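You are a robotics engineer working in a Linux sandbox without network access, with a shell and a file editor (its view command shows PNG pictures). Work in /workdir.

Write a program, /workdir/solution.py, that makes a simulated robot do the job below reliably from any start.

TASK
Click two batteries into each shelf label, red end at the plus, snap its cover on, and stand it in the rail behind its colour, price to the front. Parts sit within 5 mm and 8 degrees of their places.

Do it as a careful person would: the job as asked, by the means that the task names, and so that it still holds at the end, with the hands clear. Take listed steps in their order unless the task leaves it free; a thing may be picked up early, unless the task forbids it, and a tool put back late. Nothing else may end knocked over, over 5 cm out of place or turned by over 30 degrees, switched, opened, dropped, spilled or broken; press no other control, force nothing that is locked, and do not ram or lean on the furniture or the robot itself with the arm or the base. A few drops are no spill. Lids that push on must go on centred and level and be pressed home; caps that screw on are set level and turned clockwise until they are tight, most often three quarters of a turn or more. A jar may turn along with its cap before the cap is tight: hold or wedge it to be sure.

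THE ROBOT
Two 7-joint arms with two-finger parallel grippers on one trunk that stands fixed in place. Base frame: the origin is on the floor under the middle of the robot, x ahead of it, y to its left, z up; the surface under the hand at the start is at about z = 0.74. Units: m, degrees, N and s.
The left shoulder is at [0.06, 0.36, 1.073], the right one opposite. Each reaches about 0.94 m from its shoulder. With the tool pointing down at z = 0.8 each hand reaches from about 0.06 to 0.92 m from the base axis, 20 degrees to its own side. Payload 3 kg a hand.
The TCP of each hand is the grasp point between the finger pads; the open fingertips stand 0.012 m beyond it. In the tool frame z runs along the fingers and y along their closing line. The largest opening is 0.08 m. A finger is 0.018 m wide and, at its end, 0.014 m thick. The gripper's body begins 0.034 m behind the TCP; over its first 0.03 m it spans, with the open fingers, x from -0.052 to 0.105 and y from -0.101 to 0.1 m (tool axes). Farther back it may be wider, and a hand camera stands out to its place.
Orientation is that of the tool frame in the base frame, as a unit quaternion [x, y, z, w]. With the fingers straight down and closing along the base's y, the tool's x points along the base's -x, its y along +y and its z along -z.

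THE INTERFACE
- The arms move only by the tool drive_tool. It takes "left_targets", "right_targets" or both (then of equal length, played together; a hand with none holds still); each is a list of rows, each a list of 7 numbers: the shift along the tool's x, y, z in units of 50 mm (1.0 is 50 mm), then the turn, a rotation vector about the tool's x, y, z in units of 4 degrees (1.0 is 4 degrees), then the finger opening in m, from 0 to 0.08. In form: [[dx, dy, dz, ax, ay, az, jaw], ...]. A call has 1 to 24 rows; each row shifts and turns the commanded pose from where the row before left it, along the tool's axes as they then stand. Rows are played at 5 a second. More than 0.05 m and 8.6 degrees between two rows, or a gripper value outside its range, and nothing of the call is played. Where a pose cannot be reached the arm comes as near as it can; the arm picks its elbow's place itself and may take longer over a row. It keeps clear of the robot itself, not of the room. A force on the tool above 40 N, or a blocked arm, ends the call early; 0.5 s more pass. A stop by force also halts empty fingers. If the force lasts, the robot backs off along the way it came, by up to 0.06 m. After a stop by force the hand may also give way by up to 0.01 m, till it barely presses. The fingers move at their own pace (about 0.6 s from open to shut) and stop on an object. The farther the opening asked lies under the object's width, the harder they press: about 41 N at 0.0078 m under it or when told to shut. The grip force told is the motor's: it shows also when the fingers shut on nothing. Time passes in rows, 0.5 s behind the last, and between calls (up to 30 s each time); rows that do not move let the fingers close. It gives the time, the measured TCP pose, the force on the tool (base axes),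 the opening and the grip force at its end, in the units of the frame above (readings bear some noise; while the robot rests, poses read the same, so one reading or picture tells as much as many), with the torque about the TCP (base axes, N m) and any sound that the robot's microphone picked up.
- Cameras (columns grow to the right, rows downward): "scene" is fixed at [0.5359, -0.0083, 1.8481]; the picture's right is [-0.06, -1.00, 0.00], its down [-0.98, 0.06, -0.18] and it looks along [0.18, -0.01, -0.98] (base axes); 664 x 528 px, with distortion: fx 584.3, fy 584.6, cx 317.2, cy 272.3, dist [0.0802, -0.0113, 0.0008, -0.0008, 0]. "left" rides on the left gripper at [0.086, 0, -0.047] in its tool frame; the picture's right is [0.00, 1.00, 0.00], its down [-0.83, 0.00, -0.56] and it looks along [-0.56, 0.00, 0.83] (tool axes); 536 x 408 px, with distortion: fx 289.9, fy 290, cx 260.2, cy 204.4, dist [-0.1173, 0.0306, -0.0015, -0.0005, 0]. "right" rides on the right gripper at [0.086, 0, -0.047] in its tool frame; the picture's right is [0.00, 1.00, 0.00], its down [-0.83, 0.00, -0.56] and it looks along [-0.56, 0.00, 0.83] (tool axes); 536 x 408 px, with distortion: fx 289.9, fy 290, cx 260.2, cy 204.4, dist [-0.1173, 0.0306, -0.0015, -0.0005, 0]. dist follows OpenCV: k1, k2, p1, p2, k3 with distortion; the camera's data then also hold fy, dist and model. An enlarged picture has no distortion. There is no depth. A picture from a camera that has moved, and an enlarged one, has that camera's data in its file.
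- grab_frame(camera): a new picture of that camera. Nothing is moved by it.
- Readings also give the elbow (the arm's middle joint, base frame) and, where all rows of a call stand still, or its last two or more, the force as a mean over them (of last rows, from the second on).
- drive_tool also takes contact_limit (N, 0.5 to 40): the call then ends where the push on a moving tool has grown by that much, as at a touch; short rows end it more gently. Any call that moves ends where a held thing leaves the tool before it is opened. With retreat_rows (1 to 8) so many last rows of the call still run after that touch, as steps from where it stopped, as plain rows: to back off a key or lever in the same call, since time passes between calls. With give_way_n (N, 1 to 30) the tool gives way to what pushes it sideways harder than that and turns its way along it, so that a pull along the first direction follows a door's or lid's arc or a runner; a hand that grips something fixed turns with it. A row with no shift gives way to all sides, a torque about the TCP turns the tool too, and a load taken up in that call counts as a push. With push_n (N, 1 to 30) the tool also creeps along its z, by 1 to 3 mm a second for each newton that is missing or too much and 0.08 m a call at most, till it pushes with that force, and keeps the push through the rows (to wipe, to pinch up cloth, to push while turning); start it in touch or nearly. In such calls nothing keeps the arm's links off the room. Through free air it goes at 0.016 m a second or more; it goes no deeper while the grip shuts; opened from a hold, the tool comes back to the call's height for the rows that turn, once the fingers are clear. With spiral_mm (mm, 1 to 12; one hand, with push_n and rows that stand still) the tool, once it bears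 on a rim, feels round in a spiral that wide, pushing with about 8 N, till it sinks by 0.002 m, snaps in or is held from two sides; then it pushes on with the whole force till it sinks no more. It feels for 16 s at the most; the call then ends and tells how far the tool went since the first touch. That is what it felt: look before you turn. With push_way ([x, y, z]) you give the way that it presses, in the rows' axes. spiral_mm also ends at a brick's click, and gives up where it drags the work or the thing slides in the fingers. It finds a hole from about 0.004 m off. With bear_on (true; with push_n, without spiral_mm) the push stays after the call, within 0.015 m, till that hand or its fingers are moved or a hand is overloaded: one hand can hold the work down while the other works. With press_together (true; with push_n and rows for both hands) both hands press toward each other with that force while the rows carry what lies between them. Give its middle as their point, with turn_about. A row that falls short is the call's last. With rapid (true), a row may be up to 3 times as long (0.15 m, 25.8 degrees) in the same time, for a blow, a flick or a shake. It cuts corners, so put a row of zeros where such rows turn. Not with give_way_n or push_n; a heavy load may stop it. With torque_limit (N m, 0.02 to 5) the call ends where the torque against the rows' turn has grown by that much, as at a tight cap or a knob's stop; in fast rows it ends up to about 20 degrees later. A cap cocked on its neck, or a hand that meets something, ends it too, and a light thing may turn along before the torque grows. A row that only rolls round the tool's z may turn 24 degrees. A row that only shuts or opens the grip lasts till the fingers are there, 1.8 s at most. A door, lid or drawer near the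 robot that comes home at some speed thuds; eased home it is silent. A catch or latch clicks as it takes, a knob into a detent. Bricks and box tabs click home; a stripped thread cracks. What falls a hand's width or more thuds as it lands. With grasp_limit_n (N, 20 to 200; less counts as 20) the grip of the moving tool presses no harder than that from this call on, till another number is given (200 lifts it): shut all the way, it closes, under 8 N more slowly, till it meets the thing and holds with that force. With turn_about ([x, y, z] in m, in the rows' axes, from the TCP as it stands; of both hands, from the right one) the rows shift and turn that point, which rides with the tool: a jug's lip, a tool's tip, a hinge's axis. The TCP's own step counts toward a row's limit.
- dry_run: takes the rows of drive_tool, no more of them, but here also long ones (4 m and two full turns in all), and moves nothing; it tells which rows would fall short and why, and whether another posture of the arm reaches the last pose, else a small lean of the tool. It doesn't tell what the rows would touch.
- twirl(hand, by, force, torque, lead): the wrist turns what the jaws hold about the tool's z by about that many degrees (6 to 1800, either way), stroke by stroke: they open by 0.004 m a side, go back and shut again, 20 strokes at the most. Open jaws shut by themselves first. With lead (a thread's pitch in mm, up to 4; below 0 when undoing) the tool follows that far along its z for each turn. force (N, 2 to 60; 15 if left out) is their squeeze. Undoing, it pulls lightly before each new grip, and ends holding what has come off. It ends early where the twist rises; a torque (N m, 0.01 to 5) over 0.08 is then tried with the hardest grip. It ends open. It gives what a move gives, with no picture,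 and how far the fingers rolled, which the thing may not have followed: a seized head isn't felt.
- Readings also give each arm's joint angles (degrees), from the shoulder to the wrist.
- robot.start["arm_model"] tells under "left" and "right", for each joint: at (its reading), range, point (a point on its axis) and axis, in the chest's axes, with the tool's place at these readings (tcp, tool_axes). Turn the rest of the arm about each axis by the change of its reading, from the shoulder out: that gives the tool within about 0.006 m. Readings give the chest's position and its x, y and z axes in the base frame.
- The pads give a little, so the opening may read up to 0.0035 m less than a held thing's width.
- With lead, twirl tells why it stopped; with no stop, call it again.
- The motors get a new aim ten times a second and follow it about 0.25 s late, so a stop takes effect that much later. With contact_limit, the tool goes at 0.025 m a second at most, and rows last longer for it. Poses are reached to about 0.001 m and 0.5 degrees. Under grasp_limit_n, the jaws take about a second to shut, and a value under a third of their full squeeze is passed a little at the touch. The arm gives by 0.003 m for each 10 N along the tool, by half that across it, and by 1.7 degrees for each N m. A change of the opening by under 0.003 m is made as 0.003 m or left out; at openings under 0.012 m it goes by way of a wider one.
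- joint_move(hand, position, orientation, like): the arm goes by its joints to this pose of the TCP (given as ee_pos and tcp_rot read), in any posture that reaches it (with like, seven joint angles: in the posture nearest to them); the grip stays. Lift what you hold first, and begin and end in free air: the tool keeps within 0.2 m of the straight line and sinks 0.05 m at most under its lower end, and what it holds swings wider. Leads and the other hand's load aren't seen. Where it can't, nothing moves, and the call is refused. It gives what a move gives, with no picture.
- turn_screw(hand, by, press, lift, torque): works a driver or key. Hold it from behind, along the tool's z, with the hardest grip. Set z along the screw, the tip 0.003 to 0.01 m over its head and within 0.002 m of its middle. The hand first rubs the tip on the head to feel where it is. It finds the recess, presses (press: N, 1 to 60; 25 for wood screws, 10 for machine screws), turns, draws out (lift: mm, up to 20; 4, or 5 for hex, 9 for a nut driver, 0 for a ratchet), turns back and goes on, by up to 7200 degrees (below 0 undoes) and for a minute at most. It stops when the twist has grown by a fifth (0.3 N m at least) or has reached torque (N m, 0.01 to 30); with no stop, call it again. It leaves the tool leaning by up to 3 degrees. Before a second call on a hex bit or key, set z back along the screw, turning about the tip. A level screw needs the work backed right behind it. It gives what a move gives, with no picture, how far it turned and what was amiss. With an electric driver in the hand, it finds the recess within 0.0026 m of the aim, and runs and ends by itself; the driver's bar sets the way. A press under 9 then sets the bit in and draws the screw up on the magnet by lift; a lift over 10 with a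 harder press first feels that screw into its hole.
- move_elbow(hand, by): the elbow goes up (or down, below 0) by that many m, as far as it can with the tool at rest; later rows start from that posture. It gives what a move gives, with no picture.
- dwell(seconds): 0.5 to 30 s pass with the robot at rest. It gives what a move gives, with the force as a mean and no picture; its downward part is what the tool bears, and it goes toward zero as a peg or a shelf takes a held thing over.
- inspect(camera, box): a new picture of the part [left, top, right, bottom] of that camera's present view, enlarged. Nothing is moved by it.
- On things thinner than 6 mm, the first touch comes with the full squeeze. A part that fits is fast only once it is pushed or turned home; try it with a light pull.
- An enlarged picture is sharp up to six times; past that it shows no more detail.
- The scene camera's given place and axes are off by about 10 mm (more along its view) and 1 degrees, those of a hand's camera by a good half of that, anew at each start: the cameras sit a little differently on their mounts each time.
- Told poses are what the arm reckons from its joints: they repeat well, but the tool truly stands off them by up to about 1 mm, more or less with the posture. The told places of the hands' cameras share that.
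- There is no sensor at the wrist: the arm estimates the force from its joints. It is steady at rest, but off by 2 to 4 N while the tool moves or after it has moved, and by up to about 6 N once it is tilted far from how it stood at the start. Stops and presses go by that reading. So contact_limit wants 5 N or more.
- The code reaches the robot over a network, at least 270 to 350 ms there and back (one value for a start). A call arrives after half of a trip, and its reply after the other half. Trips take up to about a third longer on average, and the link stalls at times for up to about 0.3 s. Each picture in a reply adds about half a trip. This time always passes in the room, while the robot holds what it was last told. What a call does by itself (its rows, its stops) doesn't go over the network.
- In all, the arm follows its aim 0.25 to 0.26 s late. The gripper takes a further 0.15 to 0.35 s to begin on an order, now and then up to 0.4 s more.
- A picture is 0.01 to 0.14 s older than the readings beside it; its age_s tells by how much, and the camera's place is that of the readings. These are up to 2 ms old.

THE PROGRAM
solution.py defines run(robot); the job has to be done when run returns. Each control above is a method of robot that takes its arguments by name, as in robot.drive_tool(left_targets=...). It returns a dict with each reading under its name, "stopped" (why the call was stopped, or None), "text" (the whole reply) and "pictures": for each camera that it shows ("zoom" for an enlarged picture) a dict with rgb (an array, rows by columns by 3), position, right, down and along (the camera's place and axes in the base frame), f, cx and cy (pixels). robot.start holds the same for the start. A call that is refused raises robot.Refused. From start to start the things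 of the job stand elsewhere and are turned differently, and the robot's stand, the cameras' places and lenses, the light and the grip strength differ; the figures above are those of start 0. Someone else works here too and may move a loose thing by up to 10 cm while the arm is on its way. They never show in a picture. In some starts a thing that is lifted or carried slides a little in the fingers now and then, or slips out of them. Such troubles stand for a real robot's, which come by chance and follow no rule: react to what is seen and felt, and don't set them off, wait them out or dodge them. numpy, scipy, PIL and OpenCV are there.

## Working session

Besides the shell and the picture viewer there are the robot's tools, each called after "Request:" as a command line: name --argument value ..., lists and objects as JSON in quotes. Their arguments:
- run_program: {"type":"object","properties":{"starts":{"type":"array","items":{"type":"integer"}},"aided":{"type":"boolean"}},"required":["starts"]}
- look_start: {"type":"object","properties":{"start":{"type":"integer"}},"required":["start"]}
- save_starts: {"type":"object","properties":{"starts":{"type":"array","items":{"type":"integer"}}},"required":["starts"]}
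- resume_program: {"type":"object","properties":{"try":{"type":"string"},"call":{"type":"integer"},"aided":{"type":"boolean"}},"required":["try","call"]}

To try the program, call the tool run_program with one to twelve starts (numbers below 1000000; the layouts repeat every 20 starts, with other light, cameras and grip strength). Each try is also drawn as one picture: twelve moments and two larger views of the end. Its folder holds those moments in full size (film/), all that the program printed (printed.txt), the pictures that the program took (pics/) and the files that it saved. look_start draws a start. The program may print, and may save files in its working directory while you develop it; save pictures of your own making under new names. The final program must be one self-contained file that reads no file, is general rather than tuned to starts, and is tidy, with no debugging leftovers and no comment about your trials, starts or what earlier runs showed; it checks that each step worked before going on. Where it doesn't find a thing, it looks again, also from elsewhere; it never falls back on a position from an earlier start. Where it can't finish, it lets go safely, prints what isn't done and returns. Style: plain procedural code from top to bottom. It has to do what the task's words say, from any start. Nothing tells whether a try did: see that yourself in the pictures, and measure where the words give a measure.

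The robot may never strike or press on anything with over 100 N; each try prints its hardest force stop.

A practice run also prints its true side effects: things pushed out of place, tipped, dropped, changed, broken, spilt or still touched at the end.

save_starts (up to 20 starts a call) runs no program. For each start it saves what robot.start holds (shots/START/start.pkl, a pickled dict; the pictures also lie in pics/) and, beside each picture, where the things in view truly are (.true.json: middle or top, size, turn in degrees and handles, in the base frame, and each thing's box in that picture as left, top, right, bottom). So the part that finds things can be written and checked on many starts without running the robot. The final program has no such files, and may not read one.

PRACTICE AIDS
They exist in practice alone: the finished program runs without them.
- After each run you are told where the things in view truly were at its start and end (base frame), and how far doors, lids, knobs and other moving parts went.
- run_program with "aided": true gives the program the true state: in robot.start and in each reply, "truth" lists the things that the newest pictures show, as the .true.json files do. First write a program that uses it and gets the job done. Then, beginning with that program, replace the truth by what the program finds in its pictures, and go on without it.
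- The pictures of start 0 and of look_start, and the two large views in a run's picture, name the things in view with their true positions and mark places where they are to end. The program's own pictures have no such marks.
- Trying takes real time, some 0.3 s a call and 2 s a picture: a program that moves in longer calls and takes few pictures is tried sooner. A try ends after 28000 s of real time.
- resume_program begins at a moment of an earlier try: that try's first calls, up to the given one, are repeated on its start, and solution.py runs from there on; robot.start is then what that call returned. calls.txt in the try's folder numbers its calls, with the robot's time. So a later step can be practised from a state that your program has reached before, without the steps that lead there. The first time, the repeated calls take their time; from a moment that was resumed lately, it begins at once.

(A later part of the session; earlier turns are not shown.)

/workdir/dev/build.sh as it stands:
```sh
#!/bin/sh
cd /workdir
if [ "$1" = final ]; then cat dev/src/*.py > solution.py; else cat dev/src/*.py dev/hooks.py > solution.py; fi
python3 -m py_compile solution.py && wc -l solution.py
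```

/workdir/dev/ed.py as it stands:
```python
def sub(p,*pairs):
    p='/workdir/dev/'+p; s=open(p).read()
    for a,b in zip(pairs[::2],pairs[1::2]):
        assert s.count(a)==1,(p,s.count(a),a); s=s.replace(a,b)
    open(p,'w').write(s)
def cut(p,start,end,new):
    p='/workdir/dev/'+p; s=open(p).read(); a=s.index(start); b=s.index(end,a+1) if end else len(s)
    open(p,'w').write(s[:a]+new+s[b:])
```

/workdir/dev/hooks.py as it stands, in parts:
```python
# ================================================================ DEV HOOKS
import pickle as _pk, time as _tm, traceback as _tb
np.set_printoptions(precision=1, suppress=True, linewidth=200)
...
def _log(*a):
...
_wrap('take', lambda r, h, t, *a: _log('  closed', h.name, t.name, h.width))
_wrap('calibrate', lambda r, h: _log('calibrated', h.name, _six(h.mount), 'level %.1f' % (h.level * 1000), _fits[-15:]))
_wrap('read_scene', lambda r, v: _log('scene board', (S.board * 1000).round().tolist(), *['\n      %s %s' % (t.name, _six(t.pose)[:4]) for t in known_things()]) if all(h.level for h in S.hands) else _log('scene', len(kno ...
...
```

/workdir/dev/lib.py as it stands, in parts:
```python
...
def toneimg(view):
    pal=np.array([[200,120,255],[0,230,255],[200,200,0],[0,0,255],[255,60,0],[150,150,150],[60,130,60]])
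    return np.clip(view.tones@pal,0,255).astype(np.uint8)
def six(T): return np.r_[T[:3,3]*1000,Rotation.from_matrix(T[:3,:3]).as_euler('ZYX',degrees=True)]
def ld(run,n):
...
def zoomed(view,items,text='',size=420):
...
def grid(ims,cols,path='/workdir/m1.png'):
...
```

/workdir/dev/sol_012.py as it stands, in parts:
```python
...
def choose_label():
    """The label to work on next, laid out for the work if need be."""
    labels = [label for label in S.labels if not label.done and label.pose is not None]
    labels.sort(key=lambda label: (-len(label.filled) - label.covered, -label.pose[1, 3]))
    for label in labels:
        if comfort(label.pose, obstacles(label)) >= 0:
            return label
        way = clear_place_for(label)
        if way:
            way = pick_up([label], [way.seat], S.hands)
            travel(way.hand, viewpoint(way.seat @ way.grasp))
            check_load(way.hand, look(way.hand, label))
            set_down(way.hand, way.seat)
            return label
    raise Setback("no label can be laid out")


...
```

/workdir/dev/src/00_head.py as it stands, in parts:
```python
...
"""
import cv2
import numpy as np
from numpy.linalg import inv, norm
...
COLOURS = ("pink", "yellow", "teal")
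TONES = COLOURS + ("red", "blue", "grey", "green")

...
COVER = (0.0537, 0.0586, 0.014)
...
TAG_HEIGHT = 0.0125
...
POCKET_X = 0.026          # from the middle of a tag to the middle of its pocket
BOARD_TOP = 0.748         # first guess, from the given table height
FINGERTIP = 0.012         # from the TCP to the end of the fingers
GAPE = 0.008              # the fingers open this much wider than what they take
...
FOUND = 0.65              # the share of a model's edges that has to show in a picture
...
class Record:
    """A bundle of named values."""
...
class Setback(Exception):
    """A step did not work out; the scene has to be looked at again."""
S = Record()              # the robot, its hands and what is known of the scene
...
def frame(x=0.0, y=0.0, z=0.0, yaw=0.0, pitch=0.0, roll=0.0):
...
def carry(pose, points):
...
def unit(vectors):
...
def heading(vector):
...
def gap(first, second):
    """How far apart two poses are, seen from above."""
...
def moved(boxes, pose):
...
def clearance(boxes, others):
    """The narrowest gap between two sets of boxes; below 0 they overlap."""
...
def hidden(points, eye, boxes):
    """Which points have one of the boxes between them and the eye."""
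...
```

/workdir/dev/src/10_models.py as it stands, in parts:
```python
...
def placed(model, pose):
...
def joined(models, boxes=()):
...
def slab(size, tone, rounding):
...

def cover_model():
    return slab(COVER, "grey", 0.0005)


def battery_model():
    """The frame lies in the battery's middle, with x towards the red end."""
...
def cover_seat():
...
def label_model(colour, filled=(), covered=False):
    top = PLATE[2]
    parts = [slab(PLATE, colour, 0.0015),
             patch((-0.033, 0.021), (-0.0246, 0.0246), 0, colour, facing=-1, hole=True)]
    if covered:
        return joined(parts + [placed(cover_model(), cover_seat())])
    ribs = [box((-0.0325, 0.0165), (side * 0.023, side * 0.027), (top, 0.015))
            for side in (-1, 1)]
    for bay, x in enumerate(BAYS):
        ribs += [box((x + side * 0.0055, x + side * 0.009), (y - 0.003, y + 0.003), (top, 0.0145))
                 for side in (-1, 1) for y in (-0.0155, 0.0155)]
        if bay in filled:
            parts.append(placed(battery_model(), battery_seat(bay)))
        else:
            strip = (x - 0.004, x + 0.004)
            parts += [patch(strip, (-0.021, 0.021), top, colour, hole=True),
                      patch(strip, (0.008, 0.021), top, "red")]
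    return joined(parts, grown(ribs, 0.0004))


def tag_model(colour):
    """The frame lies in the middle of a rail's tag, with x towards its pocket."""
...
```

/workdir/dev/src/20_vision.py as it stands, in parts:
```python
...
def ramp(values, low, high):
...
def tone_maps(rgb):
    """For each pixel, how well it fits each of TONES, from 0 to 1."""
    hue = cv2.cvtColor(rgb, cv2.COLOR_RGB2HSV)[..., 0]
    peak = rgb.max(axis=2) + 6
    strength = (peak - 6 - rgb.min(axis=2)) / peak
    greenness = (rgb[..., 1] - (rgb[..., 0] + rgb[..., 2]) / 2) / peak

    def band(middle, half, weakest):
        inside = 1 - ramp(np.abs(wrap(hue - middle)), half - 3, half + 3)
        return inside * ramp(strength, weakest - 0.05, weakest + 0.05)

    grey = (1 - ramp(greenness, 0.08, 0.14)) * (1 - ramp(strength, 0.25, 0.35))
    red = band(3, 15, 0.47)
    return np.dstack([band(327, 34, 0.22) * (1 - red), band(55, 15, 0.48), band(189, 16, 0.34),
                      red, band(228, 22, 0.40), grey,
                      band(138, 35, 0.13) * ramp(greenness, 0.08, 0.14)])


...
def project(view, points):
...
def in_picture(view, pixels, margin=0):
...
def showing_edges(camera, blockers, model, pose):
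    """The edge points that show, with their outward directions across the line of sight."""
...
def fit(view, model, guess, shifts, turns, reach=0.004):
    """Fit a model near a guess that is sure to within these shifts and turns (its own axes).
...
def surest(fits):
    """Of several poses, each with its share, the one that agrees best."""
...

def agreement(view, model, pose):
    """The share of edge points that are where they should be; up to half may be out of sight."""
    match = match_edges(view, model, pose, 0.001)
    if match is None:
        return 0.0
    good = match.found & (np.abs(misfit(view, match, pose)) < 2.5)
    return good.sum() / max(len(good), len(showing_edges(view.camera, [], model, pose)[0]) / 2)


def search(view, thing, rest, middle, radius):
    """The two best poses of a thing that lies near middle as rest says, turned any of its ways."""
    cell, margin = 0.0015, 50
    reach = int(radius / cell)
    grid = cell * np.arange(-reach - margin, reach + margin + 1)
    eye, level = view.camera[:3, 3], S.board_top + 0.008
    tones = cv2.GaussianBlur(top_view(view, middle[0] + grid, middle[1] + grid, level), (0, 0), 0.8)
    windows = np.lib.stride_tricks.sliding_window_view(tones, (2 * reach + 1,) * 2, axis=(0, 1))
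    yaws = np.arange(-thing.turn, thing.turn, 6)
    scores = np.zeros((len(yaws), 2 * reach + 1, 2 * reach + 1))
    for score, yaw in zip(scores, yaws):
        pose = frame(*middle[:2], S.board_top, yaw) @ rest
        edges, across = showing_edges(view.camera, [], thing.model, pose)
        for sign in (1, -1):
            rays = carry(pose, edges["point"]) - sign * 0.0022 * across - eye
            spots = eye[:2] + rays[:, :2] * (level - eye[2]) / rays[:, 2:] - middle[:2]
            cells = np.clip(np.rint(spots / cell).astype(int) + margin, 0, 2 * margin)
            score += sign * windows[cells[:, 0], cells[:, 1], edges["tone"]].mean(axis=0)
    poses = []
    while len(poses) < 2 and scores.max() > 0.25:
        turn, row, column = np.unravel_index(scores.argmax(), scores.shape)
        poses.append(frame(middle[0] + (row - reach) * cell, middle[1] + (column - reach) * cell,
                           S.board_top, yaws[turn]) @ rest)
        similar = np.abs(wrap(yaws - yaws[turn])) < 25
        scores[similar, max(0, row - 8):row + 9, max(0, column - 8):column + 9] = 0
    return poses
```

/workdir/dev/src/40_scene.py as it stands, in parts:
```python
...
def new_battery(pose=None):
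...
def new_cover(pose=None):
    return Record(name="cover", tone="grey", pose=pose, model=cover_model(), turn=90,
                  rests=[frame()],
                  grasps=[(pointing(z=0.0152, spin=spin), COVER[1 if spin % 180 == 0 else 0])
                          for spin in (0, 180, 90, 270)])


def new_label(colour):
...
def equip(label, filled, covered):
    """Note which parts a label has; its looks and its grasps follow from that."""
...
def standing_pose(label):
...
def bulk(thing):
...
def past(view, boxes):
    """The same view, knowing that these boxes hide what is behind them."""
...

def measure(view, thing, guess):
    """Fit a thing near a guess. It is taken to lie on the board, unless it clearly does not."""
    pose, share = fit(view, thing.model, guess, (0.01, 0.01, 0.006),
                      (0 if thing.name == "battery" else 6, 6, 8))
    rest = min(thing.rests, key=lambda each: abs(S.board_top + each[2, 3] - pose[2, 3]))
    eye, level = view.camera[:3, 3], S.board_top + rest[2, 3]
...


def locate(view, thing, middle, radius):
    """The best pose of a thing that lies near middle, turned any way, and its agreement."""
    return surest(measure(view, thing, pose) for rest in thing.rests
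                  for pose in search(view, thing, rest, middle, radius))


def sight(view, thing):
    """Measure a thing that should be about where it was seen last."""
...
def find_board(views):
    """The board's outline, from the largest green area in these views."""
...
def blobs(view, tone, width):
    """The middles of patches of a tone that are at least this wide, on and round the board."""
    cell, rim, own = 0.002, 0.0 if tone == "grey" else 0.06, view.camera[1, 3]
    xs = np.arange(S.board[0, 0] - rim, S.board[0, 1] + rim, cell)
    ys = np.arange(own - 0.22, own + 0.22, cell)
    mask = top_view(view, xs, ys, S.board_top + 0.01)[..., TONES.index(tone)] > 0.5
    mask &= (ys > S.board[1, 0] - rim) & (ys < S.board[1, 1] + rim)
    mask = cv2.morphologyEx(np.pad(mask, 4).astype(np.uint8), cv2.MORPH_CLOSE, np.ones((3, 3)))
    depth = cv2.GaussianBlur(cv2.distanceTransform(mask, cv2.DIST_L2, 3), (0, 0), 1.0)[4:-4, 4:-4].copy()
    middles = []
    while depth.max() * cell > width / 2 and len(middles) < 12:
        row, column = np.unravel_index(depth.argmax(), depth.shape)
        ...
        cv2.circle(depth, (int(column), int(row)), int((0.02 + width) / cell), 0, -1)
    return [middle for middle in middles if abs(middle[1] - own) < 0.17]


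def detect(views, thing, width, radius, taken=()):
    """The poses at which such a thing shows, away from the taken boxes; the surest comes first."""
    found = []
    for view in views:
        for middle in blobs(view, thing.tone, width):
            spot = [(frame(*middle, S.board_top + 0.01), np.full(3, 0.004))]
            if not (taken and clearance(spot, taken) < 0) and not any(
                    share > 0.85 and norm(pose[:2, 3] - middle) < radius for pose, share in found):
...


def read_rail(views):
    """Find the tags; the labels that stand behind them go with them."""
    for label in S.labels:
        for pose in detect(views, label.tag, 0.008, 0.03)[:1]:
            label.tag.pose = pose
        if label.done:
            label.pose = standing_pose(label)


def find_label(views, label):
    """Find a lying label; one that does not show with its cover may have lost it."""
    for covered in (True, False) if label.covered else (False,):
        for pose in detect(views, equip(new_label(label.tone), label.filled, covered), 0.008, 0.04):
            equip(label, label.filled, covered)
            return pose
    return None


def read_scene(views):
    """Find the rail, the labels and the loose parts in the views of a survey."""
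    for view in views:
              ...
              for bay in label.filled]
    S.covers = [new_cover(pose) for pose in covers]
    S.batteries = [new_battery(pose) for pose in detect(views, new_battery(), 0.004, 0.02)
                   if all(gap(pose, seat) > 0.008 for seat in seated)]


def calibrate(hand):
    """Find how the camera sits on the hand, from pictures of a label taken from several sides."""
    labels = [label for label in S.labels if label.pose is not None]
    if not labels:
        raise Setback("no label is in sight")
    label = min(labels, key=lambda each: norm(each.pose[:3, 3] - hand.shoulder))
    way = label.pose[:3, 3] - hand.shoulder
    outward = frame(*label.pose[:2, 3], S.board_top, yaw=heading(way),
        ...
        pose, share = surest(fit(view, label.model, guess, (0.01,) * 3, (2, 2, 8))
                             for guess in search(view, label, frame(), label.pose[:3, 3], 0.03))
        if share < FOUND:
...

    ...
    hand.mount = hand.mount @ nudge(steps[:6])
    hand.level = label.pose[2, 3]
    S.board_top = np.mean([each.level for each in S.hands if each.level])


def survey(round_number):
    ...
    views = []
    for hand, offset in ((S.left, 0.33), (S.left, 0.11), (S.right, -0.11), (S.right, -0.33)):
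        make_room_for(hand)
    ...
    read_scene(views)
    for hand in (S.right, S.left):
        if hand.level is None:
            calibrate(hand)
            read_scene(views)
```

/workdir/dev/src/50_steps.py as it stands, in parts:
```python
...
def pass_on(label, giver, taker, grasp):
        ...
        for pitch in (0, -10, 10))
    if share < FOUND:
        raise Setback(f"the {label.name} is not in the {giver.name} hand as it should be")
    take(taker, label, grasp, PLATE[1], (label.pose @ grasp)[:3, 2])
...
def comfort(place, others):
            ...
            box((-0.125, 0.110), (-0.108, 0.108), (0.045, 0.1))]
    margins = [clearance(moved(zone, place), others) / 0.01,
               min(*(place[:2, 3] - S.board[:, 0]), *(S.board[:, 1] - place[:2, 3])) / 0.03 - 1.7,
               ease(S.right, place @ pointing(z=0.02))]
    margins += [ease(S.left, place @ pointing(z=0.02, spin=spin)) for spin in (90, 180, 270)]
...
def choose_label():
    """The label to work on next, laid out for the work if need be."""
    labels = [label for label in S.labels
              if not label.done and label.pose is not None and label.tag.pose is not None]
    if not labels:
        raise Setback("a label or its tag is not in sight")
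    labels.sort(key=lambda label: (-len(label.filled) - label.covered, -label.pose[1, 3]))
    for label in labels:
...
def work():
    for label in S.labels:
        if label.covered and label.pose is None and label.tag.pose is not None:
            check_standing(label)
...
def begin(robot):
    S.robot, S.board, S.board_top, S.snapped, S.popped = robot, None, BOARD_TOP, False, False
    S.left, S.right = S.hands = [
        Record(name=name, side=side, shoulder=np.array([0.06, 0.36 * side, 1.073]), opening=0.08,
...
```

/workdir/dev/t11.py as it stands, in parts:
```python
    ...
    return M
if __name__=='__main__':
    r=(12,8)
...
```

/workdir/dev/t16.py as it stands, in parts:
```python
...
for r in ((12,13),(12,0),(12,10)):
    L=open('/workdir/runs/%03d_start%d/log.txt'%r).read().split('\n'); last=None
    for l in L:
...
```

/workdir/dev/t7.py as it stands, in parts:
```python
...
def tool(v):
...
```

View /workdir/m1.png

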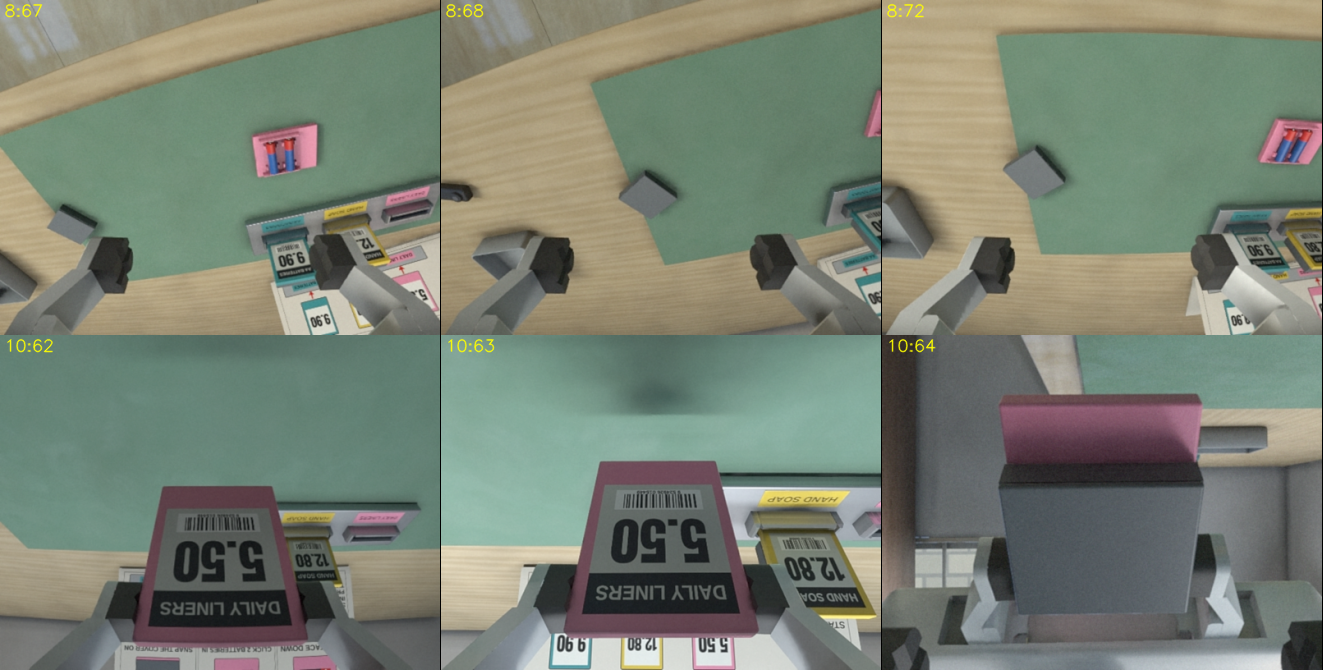

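```bash
cd /workdir/dev; python3 - <<'EOF'
exec(open('lib.py').read())
a=[]
for n in (68,72):
    v=ld((18,8),n); c=new_cover(); 
    print(n,blobs(v,'grey',0.03))
    p,s=locate(v,c,np.array([.523,-.511]),0.025); print(None if p is None else six(p),s)
    T=frame(.523,-.511,.7486,-58); p,s=measure(v,c,T); print(six(p),s)
    a+=[cv2.resize(toneimg(v),(440,335)),zoomed(v,[(c.model,p)],'',335)]
    px=project(v,np.array([[.523,-.511,.762],[.523,-.58,.74],[.45,-.45,.748],[.50,-.6,.74]])).astype(int)
    print([v.rgb[q[1],q[0]].round() for q in px])
for n in (2,3):
    v=ld((18,10),n)
    for m in (ld((18,10),20).d['mount'] if n==2 else ld((18,10),62).d['mount'],):
        v.camera=v.tool@m; S.board_top=.7481; S.board=ld((18,10),62).d['board']
        for col in COLOURS:
            t=new_label(col).tag
            for b in blobs(v,col,0.008):
                p,s=locate(v,t,b,0.03)
                if s>0.5: print(n,col,six(p)[:4],round(s,2))
    a+=[cv2.resize(toneimg(v),(440,335))]
grid(a,3)
EOF
```

```text
68 [array([ 0.53, -0.5 ])]
[ 526.39 -516.63  748.64  -57.35   -0.      0.  ] 0.5102040816326531
[ 526.43 -516.65  748.64  -57.23   -0.      0.  ] 0.5
[array([84., 92., 99.], dtype=float32), array([151., 140., 113.], dtype=float32), array([ 80., 108.,  94.], dtype=float32), array([152., 140., 114.], dtype=float32)]
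72 [array([ 0.53, -0.5 ])]
[ 528.79 -517.23  748.64   32.86   -0.      0.  ] 0.5
[ 525.52 -516.32  748.64  -57.8    -0.     -0.  ] 0.4489795918367347
[array([ 94., 102., 111.], dtype=float32), array([168., 154., 127.], dtype=float32), array([ 91., 124., 106.], dtype=float32), array([166., 152., 124.], dtype=float32)]
2 pink [701.45  -5.44 760.62   1.59] 0.8
2 pink [701.45  -5.44 760.62   1.58] 0.8
2 yellow [ 701.44 -100.66  760.62    0.85] 0.96
2 yellow [ 701.44 -100.66  760.62    0.85] 0.96
3 yellow [ 699.71 -101.42  760.62    0.92] 0.87
3 yellow [ 699.71 -101.42  760.62    0.91] 0.87
3 teal [ 700.26 -195.67  760.62    0.03] 1.0
3 teal [ 700.28 -195.68  760.62   -0.01] 1.0
```

View /workdir/m1.png

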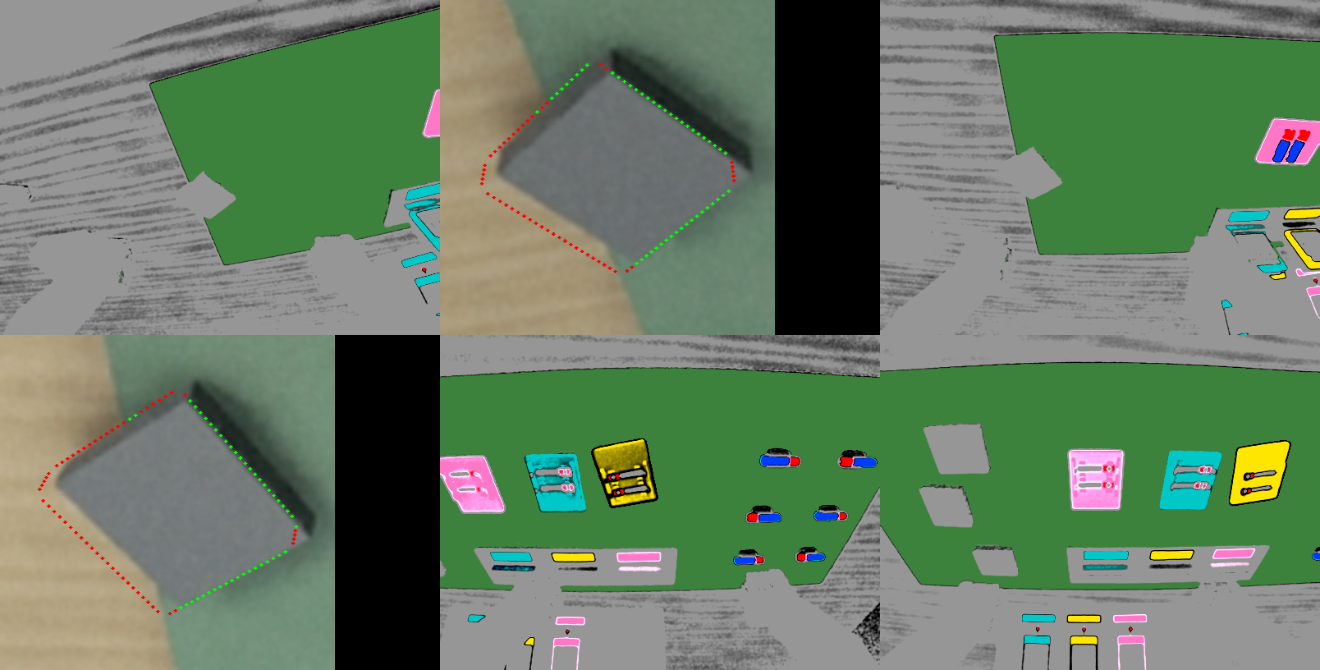

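```bash
cd /workdir/dev; cat > t17.py <<'EOF'
exec(open('lib.py').read())
import json
def feat(c):
    c=np.float32(c); h=cv2.cvtColor(c[None,None],cv2.COLOR_RGB2HSV)[0,0,0]; p=c.max()+6
    return [h,(c.max()-c.min())/p,(c[1]-(c[0]+c[2])/2)/p,(c[0]-c[2])/p,c.max()]
out={}
def add(k,v,pts,tag):
    pts=np.atleast_2d(pts); px=project(v,pts); ok=in_picture(v,px,3)&~hidden(pts,v.camera[:3,3],v.blockers)
    if ok.all(): out.setdefault(k,[]).append(feat(np.median(v.rgb[px[:,1].astype(int),px[:,0].astype(int)],axis=0))+[tag])
for run in ((12,13),(12,0),(12,10),(12,8),(18,8),(18,10)):
    for n in range(17,70):
        try: v=ld(run,n)
        except Exception: break
        b=S.board
        if b is None: continue
        add('table',v,[(b[0].mean(),b[1,0]-0.04,0.74)],run[1]); add('table',v,[(b[0].mean(),b[1,1]+0.04,0.74)],run[1])
        for t in v.d['truth']:
            if t['name']=='battery cover' and t['centre'][2]<0.77 and t['tilt']<3 and not v.d['hold'] is not None:
                T=frame(*t['centre'],t['yaw']-90); add('cover top',v,carry(T,[(0,0,0.007),(0.01,0.01,0.007),(-0.01,-0.01,0.007)]),run[1])
                if 'dist' not in v.d['pic'] or not np.any(v.d['pic']['dist']):
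                  for nrm,h in (((1,0,0),.0268),((-1,0,0),.0268),((0,1,0),.0293),((0,-1,0),.0293)):
                    q=carry(T,np.array(nrm)*h)
                    if unit(v.camera[:3,3]-q)@(T[:3,:3]@nrm)>0.3: add('cover side'+(' on' if t['centre'][2]>0.76 else ''),v,q,run[1])
        for k,p in v.d['things']:
            if 'label' in k and p[2,2]>0.99 and p[2,3]<0.75 and v.d['hold'] is None: add(k+v.d['hand'],v,carry(p,[(0.03,y,0.008) for y in (-0.01,0,0.01)]),run[1])
            if 'tag' in k and v.d['hold'] is None and p[0,3]>b[0].mean()+0.03: add('rail',v,carry(p,[(0.0,0.047,0),(0,-0.047,0),(-0.012,0.047,0)]),run[1])
for k,a in sorted(out.items()):
    a=np.array(a); print('%-18s'%k,len(a),*[np.percentile(a[:,i],(3,50,97)) for i in range(5)])
for k in ('yellow labelleft','yellow labelright','table'):
    a=np.array(out[k])
    for s in (13,0,10,8): print(k,s,np.median(a[a[:,5]==s],0))
EOF
python3 t17.py; python3 - <<'EOF'
exec(open('/workdir/dev/lib.py').read())
grid([cv2.resize(cv2.imread(glob.glob('/workdir/shots/%d/pics/*scene.png'%s)[0]),(166,132)) for s in range(40)],8)
EOF
```

```text
cover side         6 [174.94 175.56 187.65] [0.14 0.17 0.2 ] [0.06 0.09 0.11] [-0.19 -0.16 -0.13] [25.55 39.36 61.21]
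cover side on      20 [ 47.56  52.17 254.66] [0.21 0.29 0.46] [-0.05  0.09  0.15] [-0.36  0.27  0.46] [31.4  43.17 73.23]
cover top          104 [205.02 210.94 214.86] [0.11 0.14 0.18] [-0.01 -0.    0.01] [-0.18 -0.14 -0.11] [ 47.64  95.77 123.03]
pink labelleft     15 [334.89 337.1  338.25] [0.3  0.38 0.41] [-0.28 -0.26 -0.21] [0.19 0.23 0.25] [175.27 205.67 245.21]
pink labelright    22 [334.44 336.2  337.75] [0.32 0.38 0.41] [-0.28 -0.26 -0.22] [0.19 0.23 0.25] [190.42 213.82 244.56]
rail               68 [116.53 220.31 269.28] [0.02 0.07 0.17] [-0.03 -0.01  0.04] [-0.14 -0.07  0.  ] [ 80.53 140.09 216.06]
table              46 [ 37.62  40.87 339.87] [0.03 0.24 0.5 ] [-0.23  0.04  0.17] [-0.04  0.24  0.47] [ 93.4  137.51 169.52]
teal labelleft     29 [157.41 187.7  189.8 ] [0.27 0.53 0.61] [0.14 0.19 0.23] [-0.61 -0.53 -0.17] [ 59.72 122.12 172.13]
teal labelright    25 [186.63 187.85 189.23] [0.45 0.55 0.6 ] [0.17 0.2  0.23] [-0.6  -0.55 -0.45] [ 82.35 140.04 162.93]
yellow labelleft   49 [47.22 48.71 50.04] [0.51 0.65 0.72] [0.15 0.2  0.23] [0.51 0.65 0.72] [ 98.23 172.59 232.07]
yellow labelright  11 [ 48.95  49.41 131.6 ] [0.13 0.68 0.71] [0.07 0.22 0.24] [0.05 0.68 0.71] [ 82.52 123.57 198.32]
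yellow labelleft 13 [ 48.71   0.66   0.21   0.66 142.29  13.  ]
yellow labelleft 0 [ 48.76   0.63   0.2    0.63 150.49   0.  ]
yellow labelleft 10 [ 48.12   0.6    0.18   0.6  161.33  10.  ]
yellow labelleft 8 [ 48.77   0.67   0.21   0.67 191.53   8.  ]
yellow labelright 13 [ 49.18   0.71   0.23   0.71 155.94  13.  ]
yellow labelright 0 [ 49.66   0.68   0.22   0.68 126.41   0.  ]
yellow labelright 10 [ 55.66   0.3    0.13   0.3  101.05  10.  ]
yellow labelright 8 [ 49.28   0.69   0.22   0.69 154.58   8.  ]
table 13 [ 38.57   0.26   0.04   0.26 131.41  13.  ]
table 0 [ 58.96   0.38   0.13   0.38 109.07   0.  ]
table 10 [ 67.72   0.23   0.04   0.22 144.45  10.  ]
table 8 [ 39.93   0.24   0.04   0.24 140.94   8.  ]
```

View /workdir/m1.png

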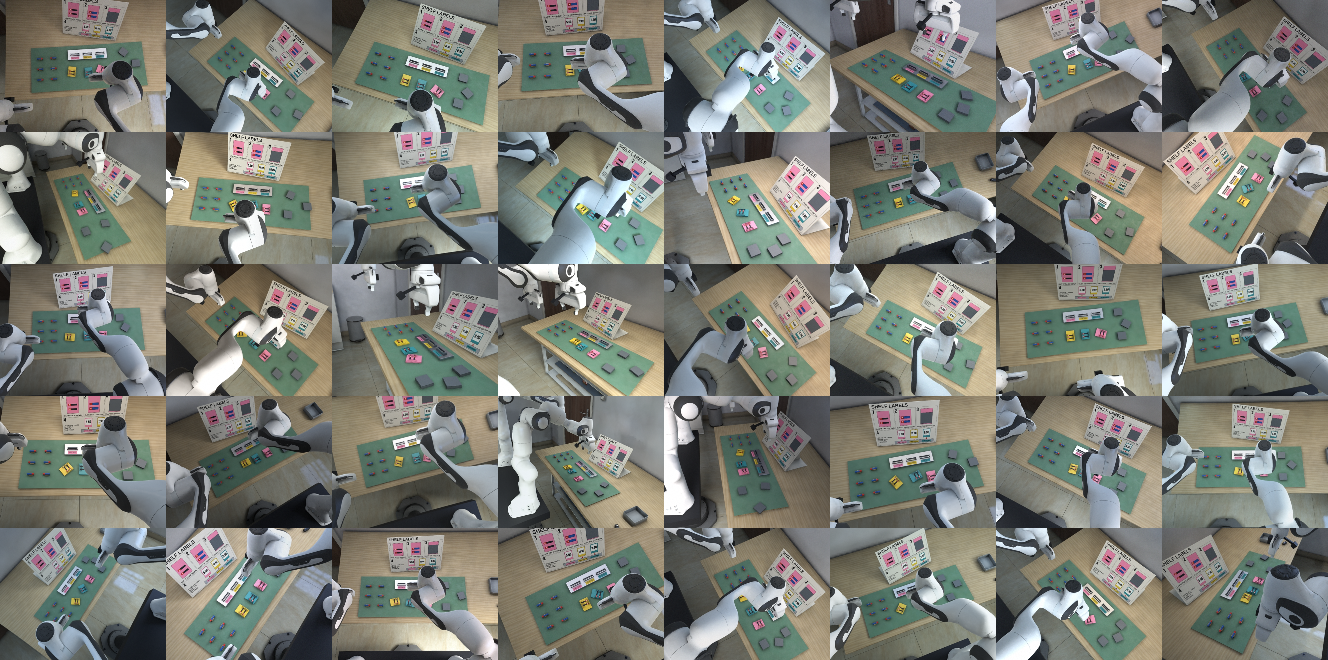

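```bash
cd /workdir/dev; python3 - <<'EOF'
exec(open('/workdir/dev/ed.py').read())
sub('src/00_head.py','import cv2\n','from itertools import permutations\n\nimport cv2\n',
 '("red", "blue", "grey", "green")','("red", "blue", "grey", "slate", "green")',
 'BOARD_TOP = 0.748         # first guess, from the given table height\n','POCKET_PITCH = 0.095\nBOARD_THICKNESS = 0.008\nTABLE_TOP = 0.74          # a first guess\n')
sub('src/10_models.py','''def cover_model():
    return slab(COVER, "grey", 0.0005)


''','','placed(cover_model(), cover_seat())','placed(slab(COVER, "grey", 0.0005), cover_seat())')
sub('src/20_vision.py','band(55, 15, 0.48)','band(55, 15, 0.44)',
'''    red = band(3, 15, 0.47)
''','''    slate = grey * (1 - ramp((rgb[..., 0] - rgb[..., 2]) / peak, 0.05, 0.15))
    red = band(3, 15, 0.47)
''','red, band(228, 22, 0.40), grey,','red, band(228, 22, 0.40), grey, slate,',
'''def search(view, thing, rest, middle, radius):
    """The two best poses of a thing that lies near middle as rest says, turned any of its ways."""
    cell, margin = 0.0015, 50
''','''def search(view, thing, middle, radius):
    """The two best poses of a thing that lies near middle, turned any of its ways."""
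    cell, margin, rest = 0.0015, 50, thing.rests[0]
''')
sub('src/40_scene.py','tone="grey", pose=pose, model=cover_model(), turn=90,\n                  rests=[frame()],','tone="slate", pose=pose, model=slab(COVER, "slate", 0.0005),\n                  turn=90, rests=[frame()],',
'search(view, label, frame(), label.pose[:3, 3], 0.03)','search(view, label, label.pose[:3, 3], 0.03)',
'''    return surest(measure(view, thing, pose) for rest in thing.rests
                  for pose in search(view, thing, rest, middle, radius))
''','''    return surest(measure(view, thing, pose) for pose in search(view, thing, middle, radius))
''',
'''    cell, rim, own = 0.002, 0.0 if tone == "grey" else 0.06, view.camera[1, 3]
    xs = np.arange(S.board[0, 0] - rim, S.board[0, 1] + rim, cell)
    ys = np.arange(own - 0.22, own + 0.22, cell)
''','''    cell, own = 0.002, view.camera[1, 3]
    xs = np.arange(S.board[0, 0] - 0.04, S.board[0, 1] + 0.05, cell)
    ys = np.arange(own - 0.24, own + 0.24, cell)
''','''    mask &= (ys > S.board[1, 0] - rim) & (ys < S.board[1, 1] + rim)
''','','abs(middle[1] - own) < 0.17]','abs(middle[1] - own) < 0.2]','len(middles) < 12','len(middles) < 16',
'((S.left, 0.33), (S.left, 0.11), (S.right, -0.11), (S.right, -0.33))','((S.left, 0.34), (S.left, 0.11), (S.right, -0.11), (S.right, -0.36))',
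'''    S.covers = [new_cover(pose) for pose in covers]
    S.batteries = [new_battery(pose) for pose in detect(views, new_battery(), 0.004, 0.02)
                   if all(gap(pose, seat) > 0.008 for seat in seated)]
''','''    batteries = [pose for pose in detect(views, new_battery(), 0.004, 0.02)
                 if all(gap(pose, seat) > 0.008 for seat in seated)]
    S.covers = [new_cover(pose) for pose in covers[:len(bare)]]
    S.batteries = [new_battery(pose) for pose in batteries[:sum(2 - len(label.filled) for label in bare)]]
''')
cut('src/40_scene.py','def measure(','\n\ndef locate','''def inside_board(pose):
    """How far a pose is from the nearest edge of the board; below 0 it is outside."""
    return min(*(pose[:2, 3] - S.board[:, 0]), *(S.board[:, 1] - pose[:2, 3]))


def measure(view, thing, guess):
    """Fit a thing near a guess. It is taken to lie flat, unless it clearly does not."""
    pose, share = fit(view, thing.model, guess, (0.01, 0.01, 0.006),
                      (0 if thing.name == "battery" else 6, 6, 8))
    ground = S.board_top - BOARD_THICKNESS * (inside_board(pose) < 0)
    rest = min(thing.rests, key=lambda each: abs(ground + each[2, 3] - pose[2, 3]))
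    eye = view.camera[:3, 3]
    spot = eye + (pose[:3, 3] - eye) * (eye[2] - ground - rest[2, 3]) / (eye[2] - pose[2, 3])
    lying = fit(view, thing.model, frame(*spot[:2], ground, heading(pose[:3, 0])) @ rest,
                (0.005, 0.005, 0), (0, 0, 5), 0.002)
    return lying if lying[1] > share - 0.15 else (pose, share)
''')
cut('src/40_scene.py','def read_rail(','\n\ndef find_label','''def read_rail(views):
    """Find the rail by its row of tags; the labels that stand in it go with it."""
    tags = [(view, label, pose) for view in views for label in S.labels
            for pose in detect([view], label.tag, 0.008, 0.03)]
    fits = []
    for order in S.orders:
        slots = {label.tone: frame(y=POCKET_PITCH * (order.index(label.tone) - 1)) for label in S.labels}
        rail = Record(name="rail", rests=[frame(z=TAG_HEIGHT)],
                      model=joined([placed(label.tag.model, slots[label.tone]) for label in S.labels]))
        fits += [(*measure(view, rail, pose @ inv(slots[label.tone])), order, slots)
                 for view, label, pose in tags]
    if surest(fits)[1] < 0.5:
        raise Setback("the rail is not in sight")
    pose, share, order, slots = surest(fits)
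    S.orders = [order] if share > 0.8 else S.orders
    for label in S.labels:
        label.tag.pose = pose @ slots[label.tone]
        if label.done:
            label.pose = standing_pose(label)
''')
sub('src/50_steps.py','''    margins = [clearance(moved(zone, place), others) / 0.01,
               min(*(place[:2, 3] - S.board[:, 0]), *(S.board[:, 1] - place[:2, 3])) / 0.03 - 1.7,
''','''    margins = [clearance(moved(zone, place), others) / 0.01, inside_board(place) / 0.03 - 1.7,
''','''    labels = [label for label in S.labels
              if not label.done and label.pose is not None and label.tag.pose is not None]
    if not labels:
        raise Setback("a label or its tag is not in sight")
''','''    labels = [label for label in S.labels if not label.done and label.pose is not None]
    if not labels:
        raise Setback("a label is not in sight")
''',' and label.pose is None and label.tag.pose is not None:',' and label.pose is None:',
'''    S.robot, S.board, S.board_top, S.snapped, S.popped = robot, None, BOARD_TOP, False, False
''','''    S.robot, S.snapped, S.popped = robot, False, False
    S.board, S.board_top, S.orders = None, TABLE_TOP + BOARD_THICKNESS, list(permutations(COLOURS))
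''','''    if share < FOUND:
        raise Setback(f"the {label.name} is not in the {giver.name} hand''','''    if share < 0.4:
        raise Setback(f"the {label.name} is not in the {giver.name} hand''')
sub('lib.py','[150,150,150],[60,130,60]','[70,70,70],[90,90,90],[60,130,60]')
sub('hooks.py',"import pickle as _pk,","import warnings as _w; _w.simplefilter('ignore')\nimport pickle as _pk,")
EOF
cat > t18.py <<'EOF'
exec(open('lib.py').read())
class R: pass
def init(s):
    r=R(); r.start=pickle.load(open('/workdir/shots/%d/start.pkl'%s,'rb')); begin(r)
def offline(run,ns,ref,state={},cal=True):
    init(run[1]%20); views=[]
    for n in ns:
        v=ld(run,n); v.hand=getattr(S,v.d['hand']); v.hand.mount=v.d['mount']; views.append(v)
    if cal:
        for n in range(ref,ref+30):
            v=ld(run,n); getattr(S,v.d['hand']).mount=v.d['mount']
    else: S.board_top=0.748
    for l in S.labels:
        if l.tone in state: equip(l,*state[l.tone][:2]); l.done=state[l.tone][2]
    t=time.time(); find_board(views); read_scene(views)
    print(run,ns,'cal' if cal else 'raw','%.1fs'%(time.time()-t),S.orders[0] if len(S.orders)==1 else 'open','batt',len(S.batteries),'labels',[l.pose is not None for l in S.labels],'covers',[six(c.pose)[:4].round().tolist() for c in S.covers],'rail',six(S.labels[1].tag.pose)[:4])
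if __name__=='__main__':
    for run in ((18,8),(18,10),(12,0),(12,13)):
        offline(run,(1,2,3,4),25,cal=False); offline(run,(1,2,3,4),25)
    D=([0,1],True,True)
    for n in (65,69,73): offline((18,8),range(n,n+4),40,dict(yellow=D,teal=D,pink=([0,1],False,False)))
    import re
    for run in ((18,8),(18,10)):
        L=open('/workdir/runs/%03d_start%d/log.txt'%run).read()
        for m in re.finditer(r'== stand_in_rail (\w+) label\n(?:.*\n)*?.*look (\d+)',L):
            init(run[1]); v=ld(run,int(m.group(2))); l=S.labels[COLOURS.index(m.group(1))]; equip(l,[0,1],True); l.pose=v.tool@v.d['hold']; S.orders=[('teal','yellow','pink')]
            f=surest; sh=[]
            try: read_rail([past(v,bulk(l))]); r=Record(model=joined([placed(x.tag.model,x.tag.pose) for x in S.labels])); print(run,m.group(1),six(S.labels[1].tag.pose),agreement(past(v,bulk(l)),r.model,frame()))
            except Setback as e: print(run,m.group(1),e)
EOF
python3 t18.py 2>&1 | cut -c1-260
```

```text
(18, 8) (1, 2, 3, 4) raw 16.1s ('teal', 'yellow', 'pink') batt 6 labels [True, True, True] covers [[607.0, -351.0, 738.0, -19.0], [441.0, -356.0, 748.0, 0.0], [526.0, -512.0, 743.0, -58.0]] rail [600.19 -98.18 752.73  -0.14]
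(18, 8) (1, 2, 3, 4) cal 11.5s ('teal', 'yellow', 'pink') batt 6 labels [True, True, True] covers [[604.0, -351.0, 749.0, 76.0], [443.0, -358.0, 749.0, 0.0], [527.0, -514.0, 745.0, -55.0]] rail [600.34 -98.4  761.14   0.43]
(18, 10) (1, 2, 3, 4) raw 12.6s ('teal', 'yellow', 'pink') batt 6 labels [True, True, True] covers [[626.0, -398.0, 738.0, 89.0], [543.0, -364.0, 739.0, -4.0], [715.0, -357.0, 748.0, -0.0]] rail [696.71 -99.76 760.5   -0.14]
(18, 10) (1, 2, 3, 4) cal 14.2s ('teal', 'yellow', 'pink') batt 6 labels [True, True, True] covers [[547.0, -366.0, 739.0, -4.0], [632.0, -410.0, 735.0, -1.0], [719.0, -359.0, 748.0, -0.0]] rail [ 699.45 -101.36  760.62    0.05]
(12, 0) (1, 2, 3, 4) raw 16.2s ('teal', 'yellow', 'pink') batt 6 labels [True, True, True] covers [[723.0, -462.0, 748.0, -0.0], [813.0, -378.0, 752.0, 51.0], [631.0, -363.0, 748.0, 1.0]] rail [793.08 -99.58 760.5    0.  ]
(12, 0) (1, 2, 3, 4) cal 12.9s ('teal', 'yellow', 'pink') batt 6 labels [True, True, True] covers [[732.0, -460.0, 748.0, -1.0], [644.0, -364.0, 740.0, -2.0], [837.0, -388.0, 743.0, -46.0]] rail [ 801.73 -100.51  760.22   -0.44]
(12, 13) (1, 2, 3, 4) raw 11.7s ('teal', 'yellow', 'pink') batt 6 labels [True, True, True] covers [[570.0, -469.0, 737.0, -81.0], [666.0, -356.0, 748.0, 0.0], [488.0, -357.0, 747.0, -95.0]] rail [ 644.99 -107.45  760.5     0.1 ]
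(12, 13) (1, 2, 3, 4) cal 26.5s ('teal', 'yellow', 'pink') batt 6 labels [True, True, True] covers [[670.0, -360.0, 748.0, -0.0], [571.0, -471.0, 740.0, -81.0], [490.0, -360.0, 748.0, -1.0]] rail [ 650.01 -101.48  760.42   -0.25]
(18, 8) range(65, 69) cal 17.1s ('yellow', 'pink', 'teal') batt 0 labels [True, True, True] covers [[523.0, -510.0, 749.0, -57.0]] rail [599.69 -99.58 761.14  -0.15]
(18, 8) range(69, 73) cal 9.4s ('teal', 'yellow', 'pink') batt 0 labels [True, True, True] covers [[526.0, -514.0, 744.0, -53.0]] rail [601.71 -98.86 761.14   0.18]
(18, 8) range(73, 77) cal 7.9s ('teal', 'yellow', 'pink') batt 0 labels [True, True, True] covers [[527.0, -514.0, 743.0, -58.0]] rail [601.21 -98.99 761.14   0.46]
(18, 8) yellow [601.5  -98.9  761.14   0.18  -0.     0.  ] 1.0
(18, 8) teal [601.64 -98.72 761.14   0.04  -0.     0.  ] 1.0
(18, 10) yellow [ 701.18 -100.23  760.62   -0.08    0.      0.  ] 0.9974747474747475
(18, 10) teal [ 701.02 -100.6   760.62    0.1     0.     -0.  ] 0.9974358974358974
(18, 10) pink [ 698.21 -102.03  760.62   -0.76   -0.     -0.  ] 0.8976377952755905
```

```bash
cd /workdir/dev; python3 - <<'EOF'
exec(open('/workdir/dev/ed.py').read())
sub('src/20_vision.py','''def agreement(view, model, pose):
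    """The share of edge points that are where they should be; up to half may be out of sight."""
''','''def agreement(view, model, pose, spared=0.5):
    """The share of edge points that are where they should be; some may be out of sight."""
''','len(showing_edges(view.camera, [], model, pose)[0]) / 2)','len(showing_edges(view.camera, [], model, pose)[0]) * (1 - spared))')
cut('src/40_scene.py','def read_rail(','\n\ndef find_label','''def read_rail(views):
    """Find the rail by its row of tags; the labels that stand in it go with it.

    The order of the colours is settled once all three have shown in one picture.
    """
    tags = [(view, label, pose) for view in views for label in S.labels
            for pose in detect([view], label.tag, 0.008, 0.03)]
    fits = []
    for order in S.orders:
        slots = {colour: frame(y=POCKET_PITCH * (index - 1)) for index, colour in enumerate(order)}
        rail = Record(name="rail", rests=[frame(z=TAG_HEIGHT)],
                      model=joined([placed(tag_model(colour), slots[colour]) for colour in order]))
        for view, label, pose in tags:
            pose = measure(view, rail, pose @ inv(slots[label.tone]))[0]
            fits.append((pose, agreement(view, rail.model, pose, spared=0), order, slots))
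    if surest(fits)[1] < 0.3:
        raise Setback("the rail is not in sight")
    pose, share, order, slots = surest(fits)
    if share > 0.75:
        S.orders = [order]
    for label in S.labels:
        label.tag.pose = pose @ slots[label.tone]
        if label.done:
            label.pose = standing_pose(label)
''')
sub('src/40_scene.py','    return lying if lying[1] > share - 0.15 else (pose, share)\n','''    allowance = 0.3 if pose[2, 3] < lying[0][2, 3] else 0.15
    return lying if lying[1] > share - allowance else (pose, share)
''','''    for view in views:
        view.camera = view.tool @ view.hand.mount
    read_rail(views)
''','''    read_rail(views)
''','''def calibrate(hand):
    """Find how the camera sits on the hand, from pictures of a label taken from several sides."""
    labels = [label for label in S.labels if label.pose is not None]
    if not labels:
        raise Setback("no label is in sight")
    label = min(labels, key=lambda each: norm(each.pose[:3, 3] - hand.shoulder))
''','''def calibrate(hand, views):
    """Find how the camera sits on the hand, from pictures of a label taken from several sides."""
    for label in S.labels:
        label.pose = find_label(views, label)
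    labels = [label for label in S.labels if label.pose is not None]
    if not labels:
        raise Setback("no label is in sight")
    label = min(labels, key=lambda each: norm(each.pose[:3, 3] - hand.shoulder))
''','''    hand.level = label.pose[2, 3]
    S.board_top = np.mean([each.level for each in S.hands if each.level])
''','''    hand.level = label.pose[2, 3] + BOARD_THICKNESS * (inside_board(label.pose) < 0)
    S.board_top = np.mean([each.level for each in S.hands if each.level])
    for view in views:
        view.camera = view.tool @ view.hand.mount
''','''    read_scene(views)
    for hand in (S.right, S.left):
        if hand.level is None:
            calibrate(hand)
            read_scene(views)
''','''    for hand in (S.right, S.left):
        if hand.level is None:
            calibrate(hand, views)
    read_scene(views)
''')
sub('hooks.py',"lambda r, h: _log('calibrated'","lambda r, h, v: _log('calibrated'")
sub('t18.py','''    for l in S.labels:
        if l.tone in state''','''    for v in views: v.camera=v.tool@v.hand.mount
    for l in S.labels:
        if l.tone in state''','offline(run,(1,2,3,4),25,cal=False); ','')
EOF
python3 t18.py 2>&1 | cut -c1-260; sh build.sh
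```

```text
(18, 8) (1, 2, 3, 4) cal 20.5s ('teal', 'yellow', 'pink') batt 6 labels [True, True, True] covers [[604.0, -351.0, 749.0, 76.0], [443.0, -358.0, 749.0, 0.0]] rail [ 601.54 -100.8   761.14    0.68]
(18, 10) (1, 2, 3, 4) cal 19.6s ('teal', 'yellow', 'pink') batt 6 labels [True, True, True] covers [[549.0, -356.0, 735.0, 1.0], [629.0, -399.0, 738.0, 89.0], [719.0, -359.0, 748.0, -0.0]] rail [ 699.45 -101.36  760.62    0.05]
(12, 0) (1, 2, 3, 4) cal 20.7s ('teal', 'yellow', 'pink') batt 6 labels [True, True, True] covers [[732.0, -460.0, 748.0, -1.0], [825.0, -378.0, 748.0, -44.0], [647.0, -356.0, 739.0, 1.0]] rail [ 801.73 -100.51  760.22   -0.44]
(12, 13) (1, 2, 3, 4) cal 16.6s ('teal', 'yellow', 'pink') batt 6 labels [True, True, True] covers [[670.0, -360.0, 748.0, -0.0], [490.0, -360.0, 748.0, -1.0], [563.0, -465.0, 752.0, 10.0]] rail [ 650.01 -101.48  760.42   -0.25]
(18, 8) range(65, 69) cal 9.2s ('teal', 'yellow', 'pink') batt 0 labels [True, True, True] covers [[523.0, -510.0, 749.0, -57.0]] rail [600.6  -99.46 761.14   0.56]
(18, 8) range(69, 73) cal 8.7s ('teal', 'yellow', 'pink') batt 0 labels [True, True, True] covers [[526.0, -514.0, 744.0, -53.0]] rail [601.71 -98.86 761.14   0.18]
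(18, 8) range(73, 77) cal 8.4s ('teal', 'yellow', 'pink') batt 0 labels [True, True, True] covers [[684.0, -193.0, 750.0, 2.0]] rail [601.21 -98.99 761.14   0.46]
(18, 8) yellow [601.5  -98.9  761.14   0.18  -0.     0.  ] 1.0
(18, 8) teal [601.64 -98.72 761.14   0.04  -0.     0.  ] 1.0
(18, 10) yellow [ 701.18 -100.23  760.62   -0.08    0.      0.  ] 0.9974747474747475
(18, 10) teal [ 701.02 -100.6   760.62    0.1     0.     -0.  ] 0.9974358974358974
(18, 10) pink [ 698.21 -102.03  760.62   -0.76   -0.     -0.  ] 0.8937007874015748
1345 solution.py
```

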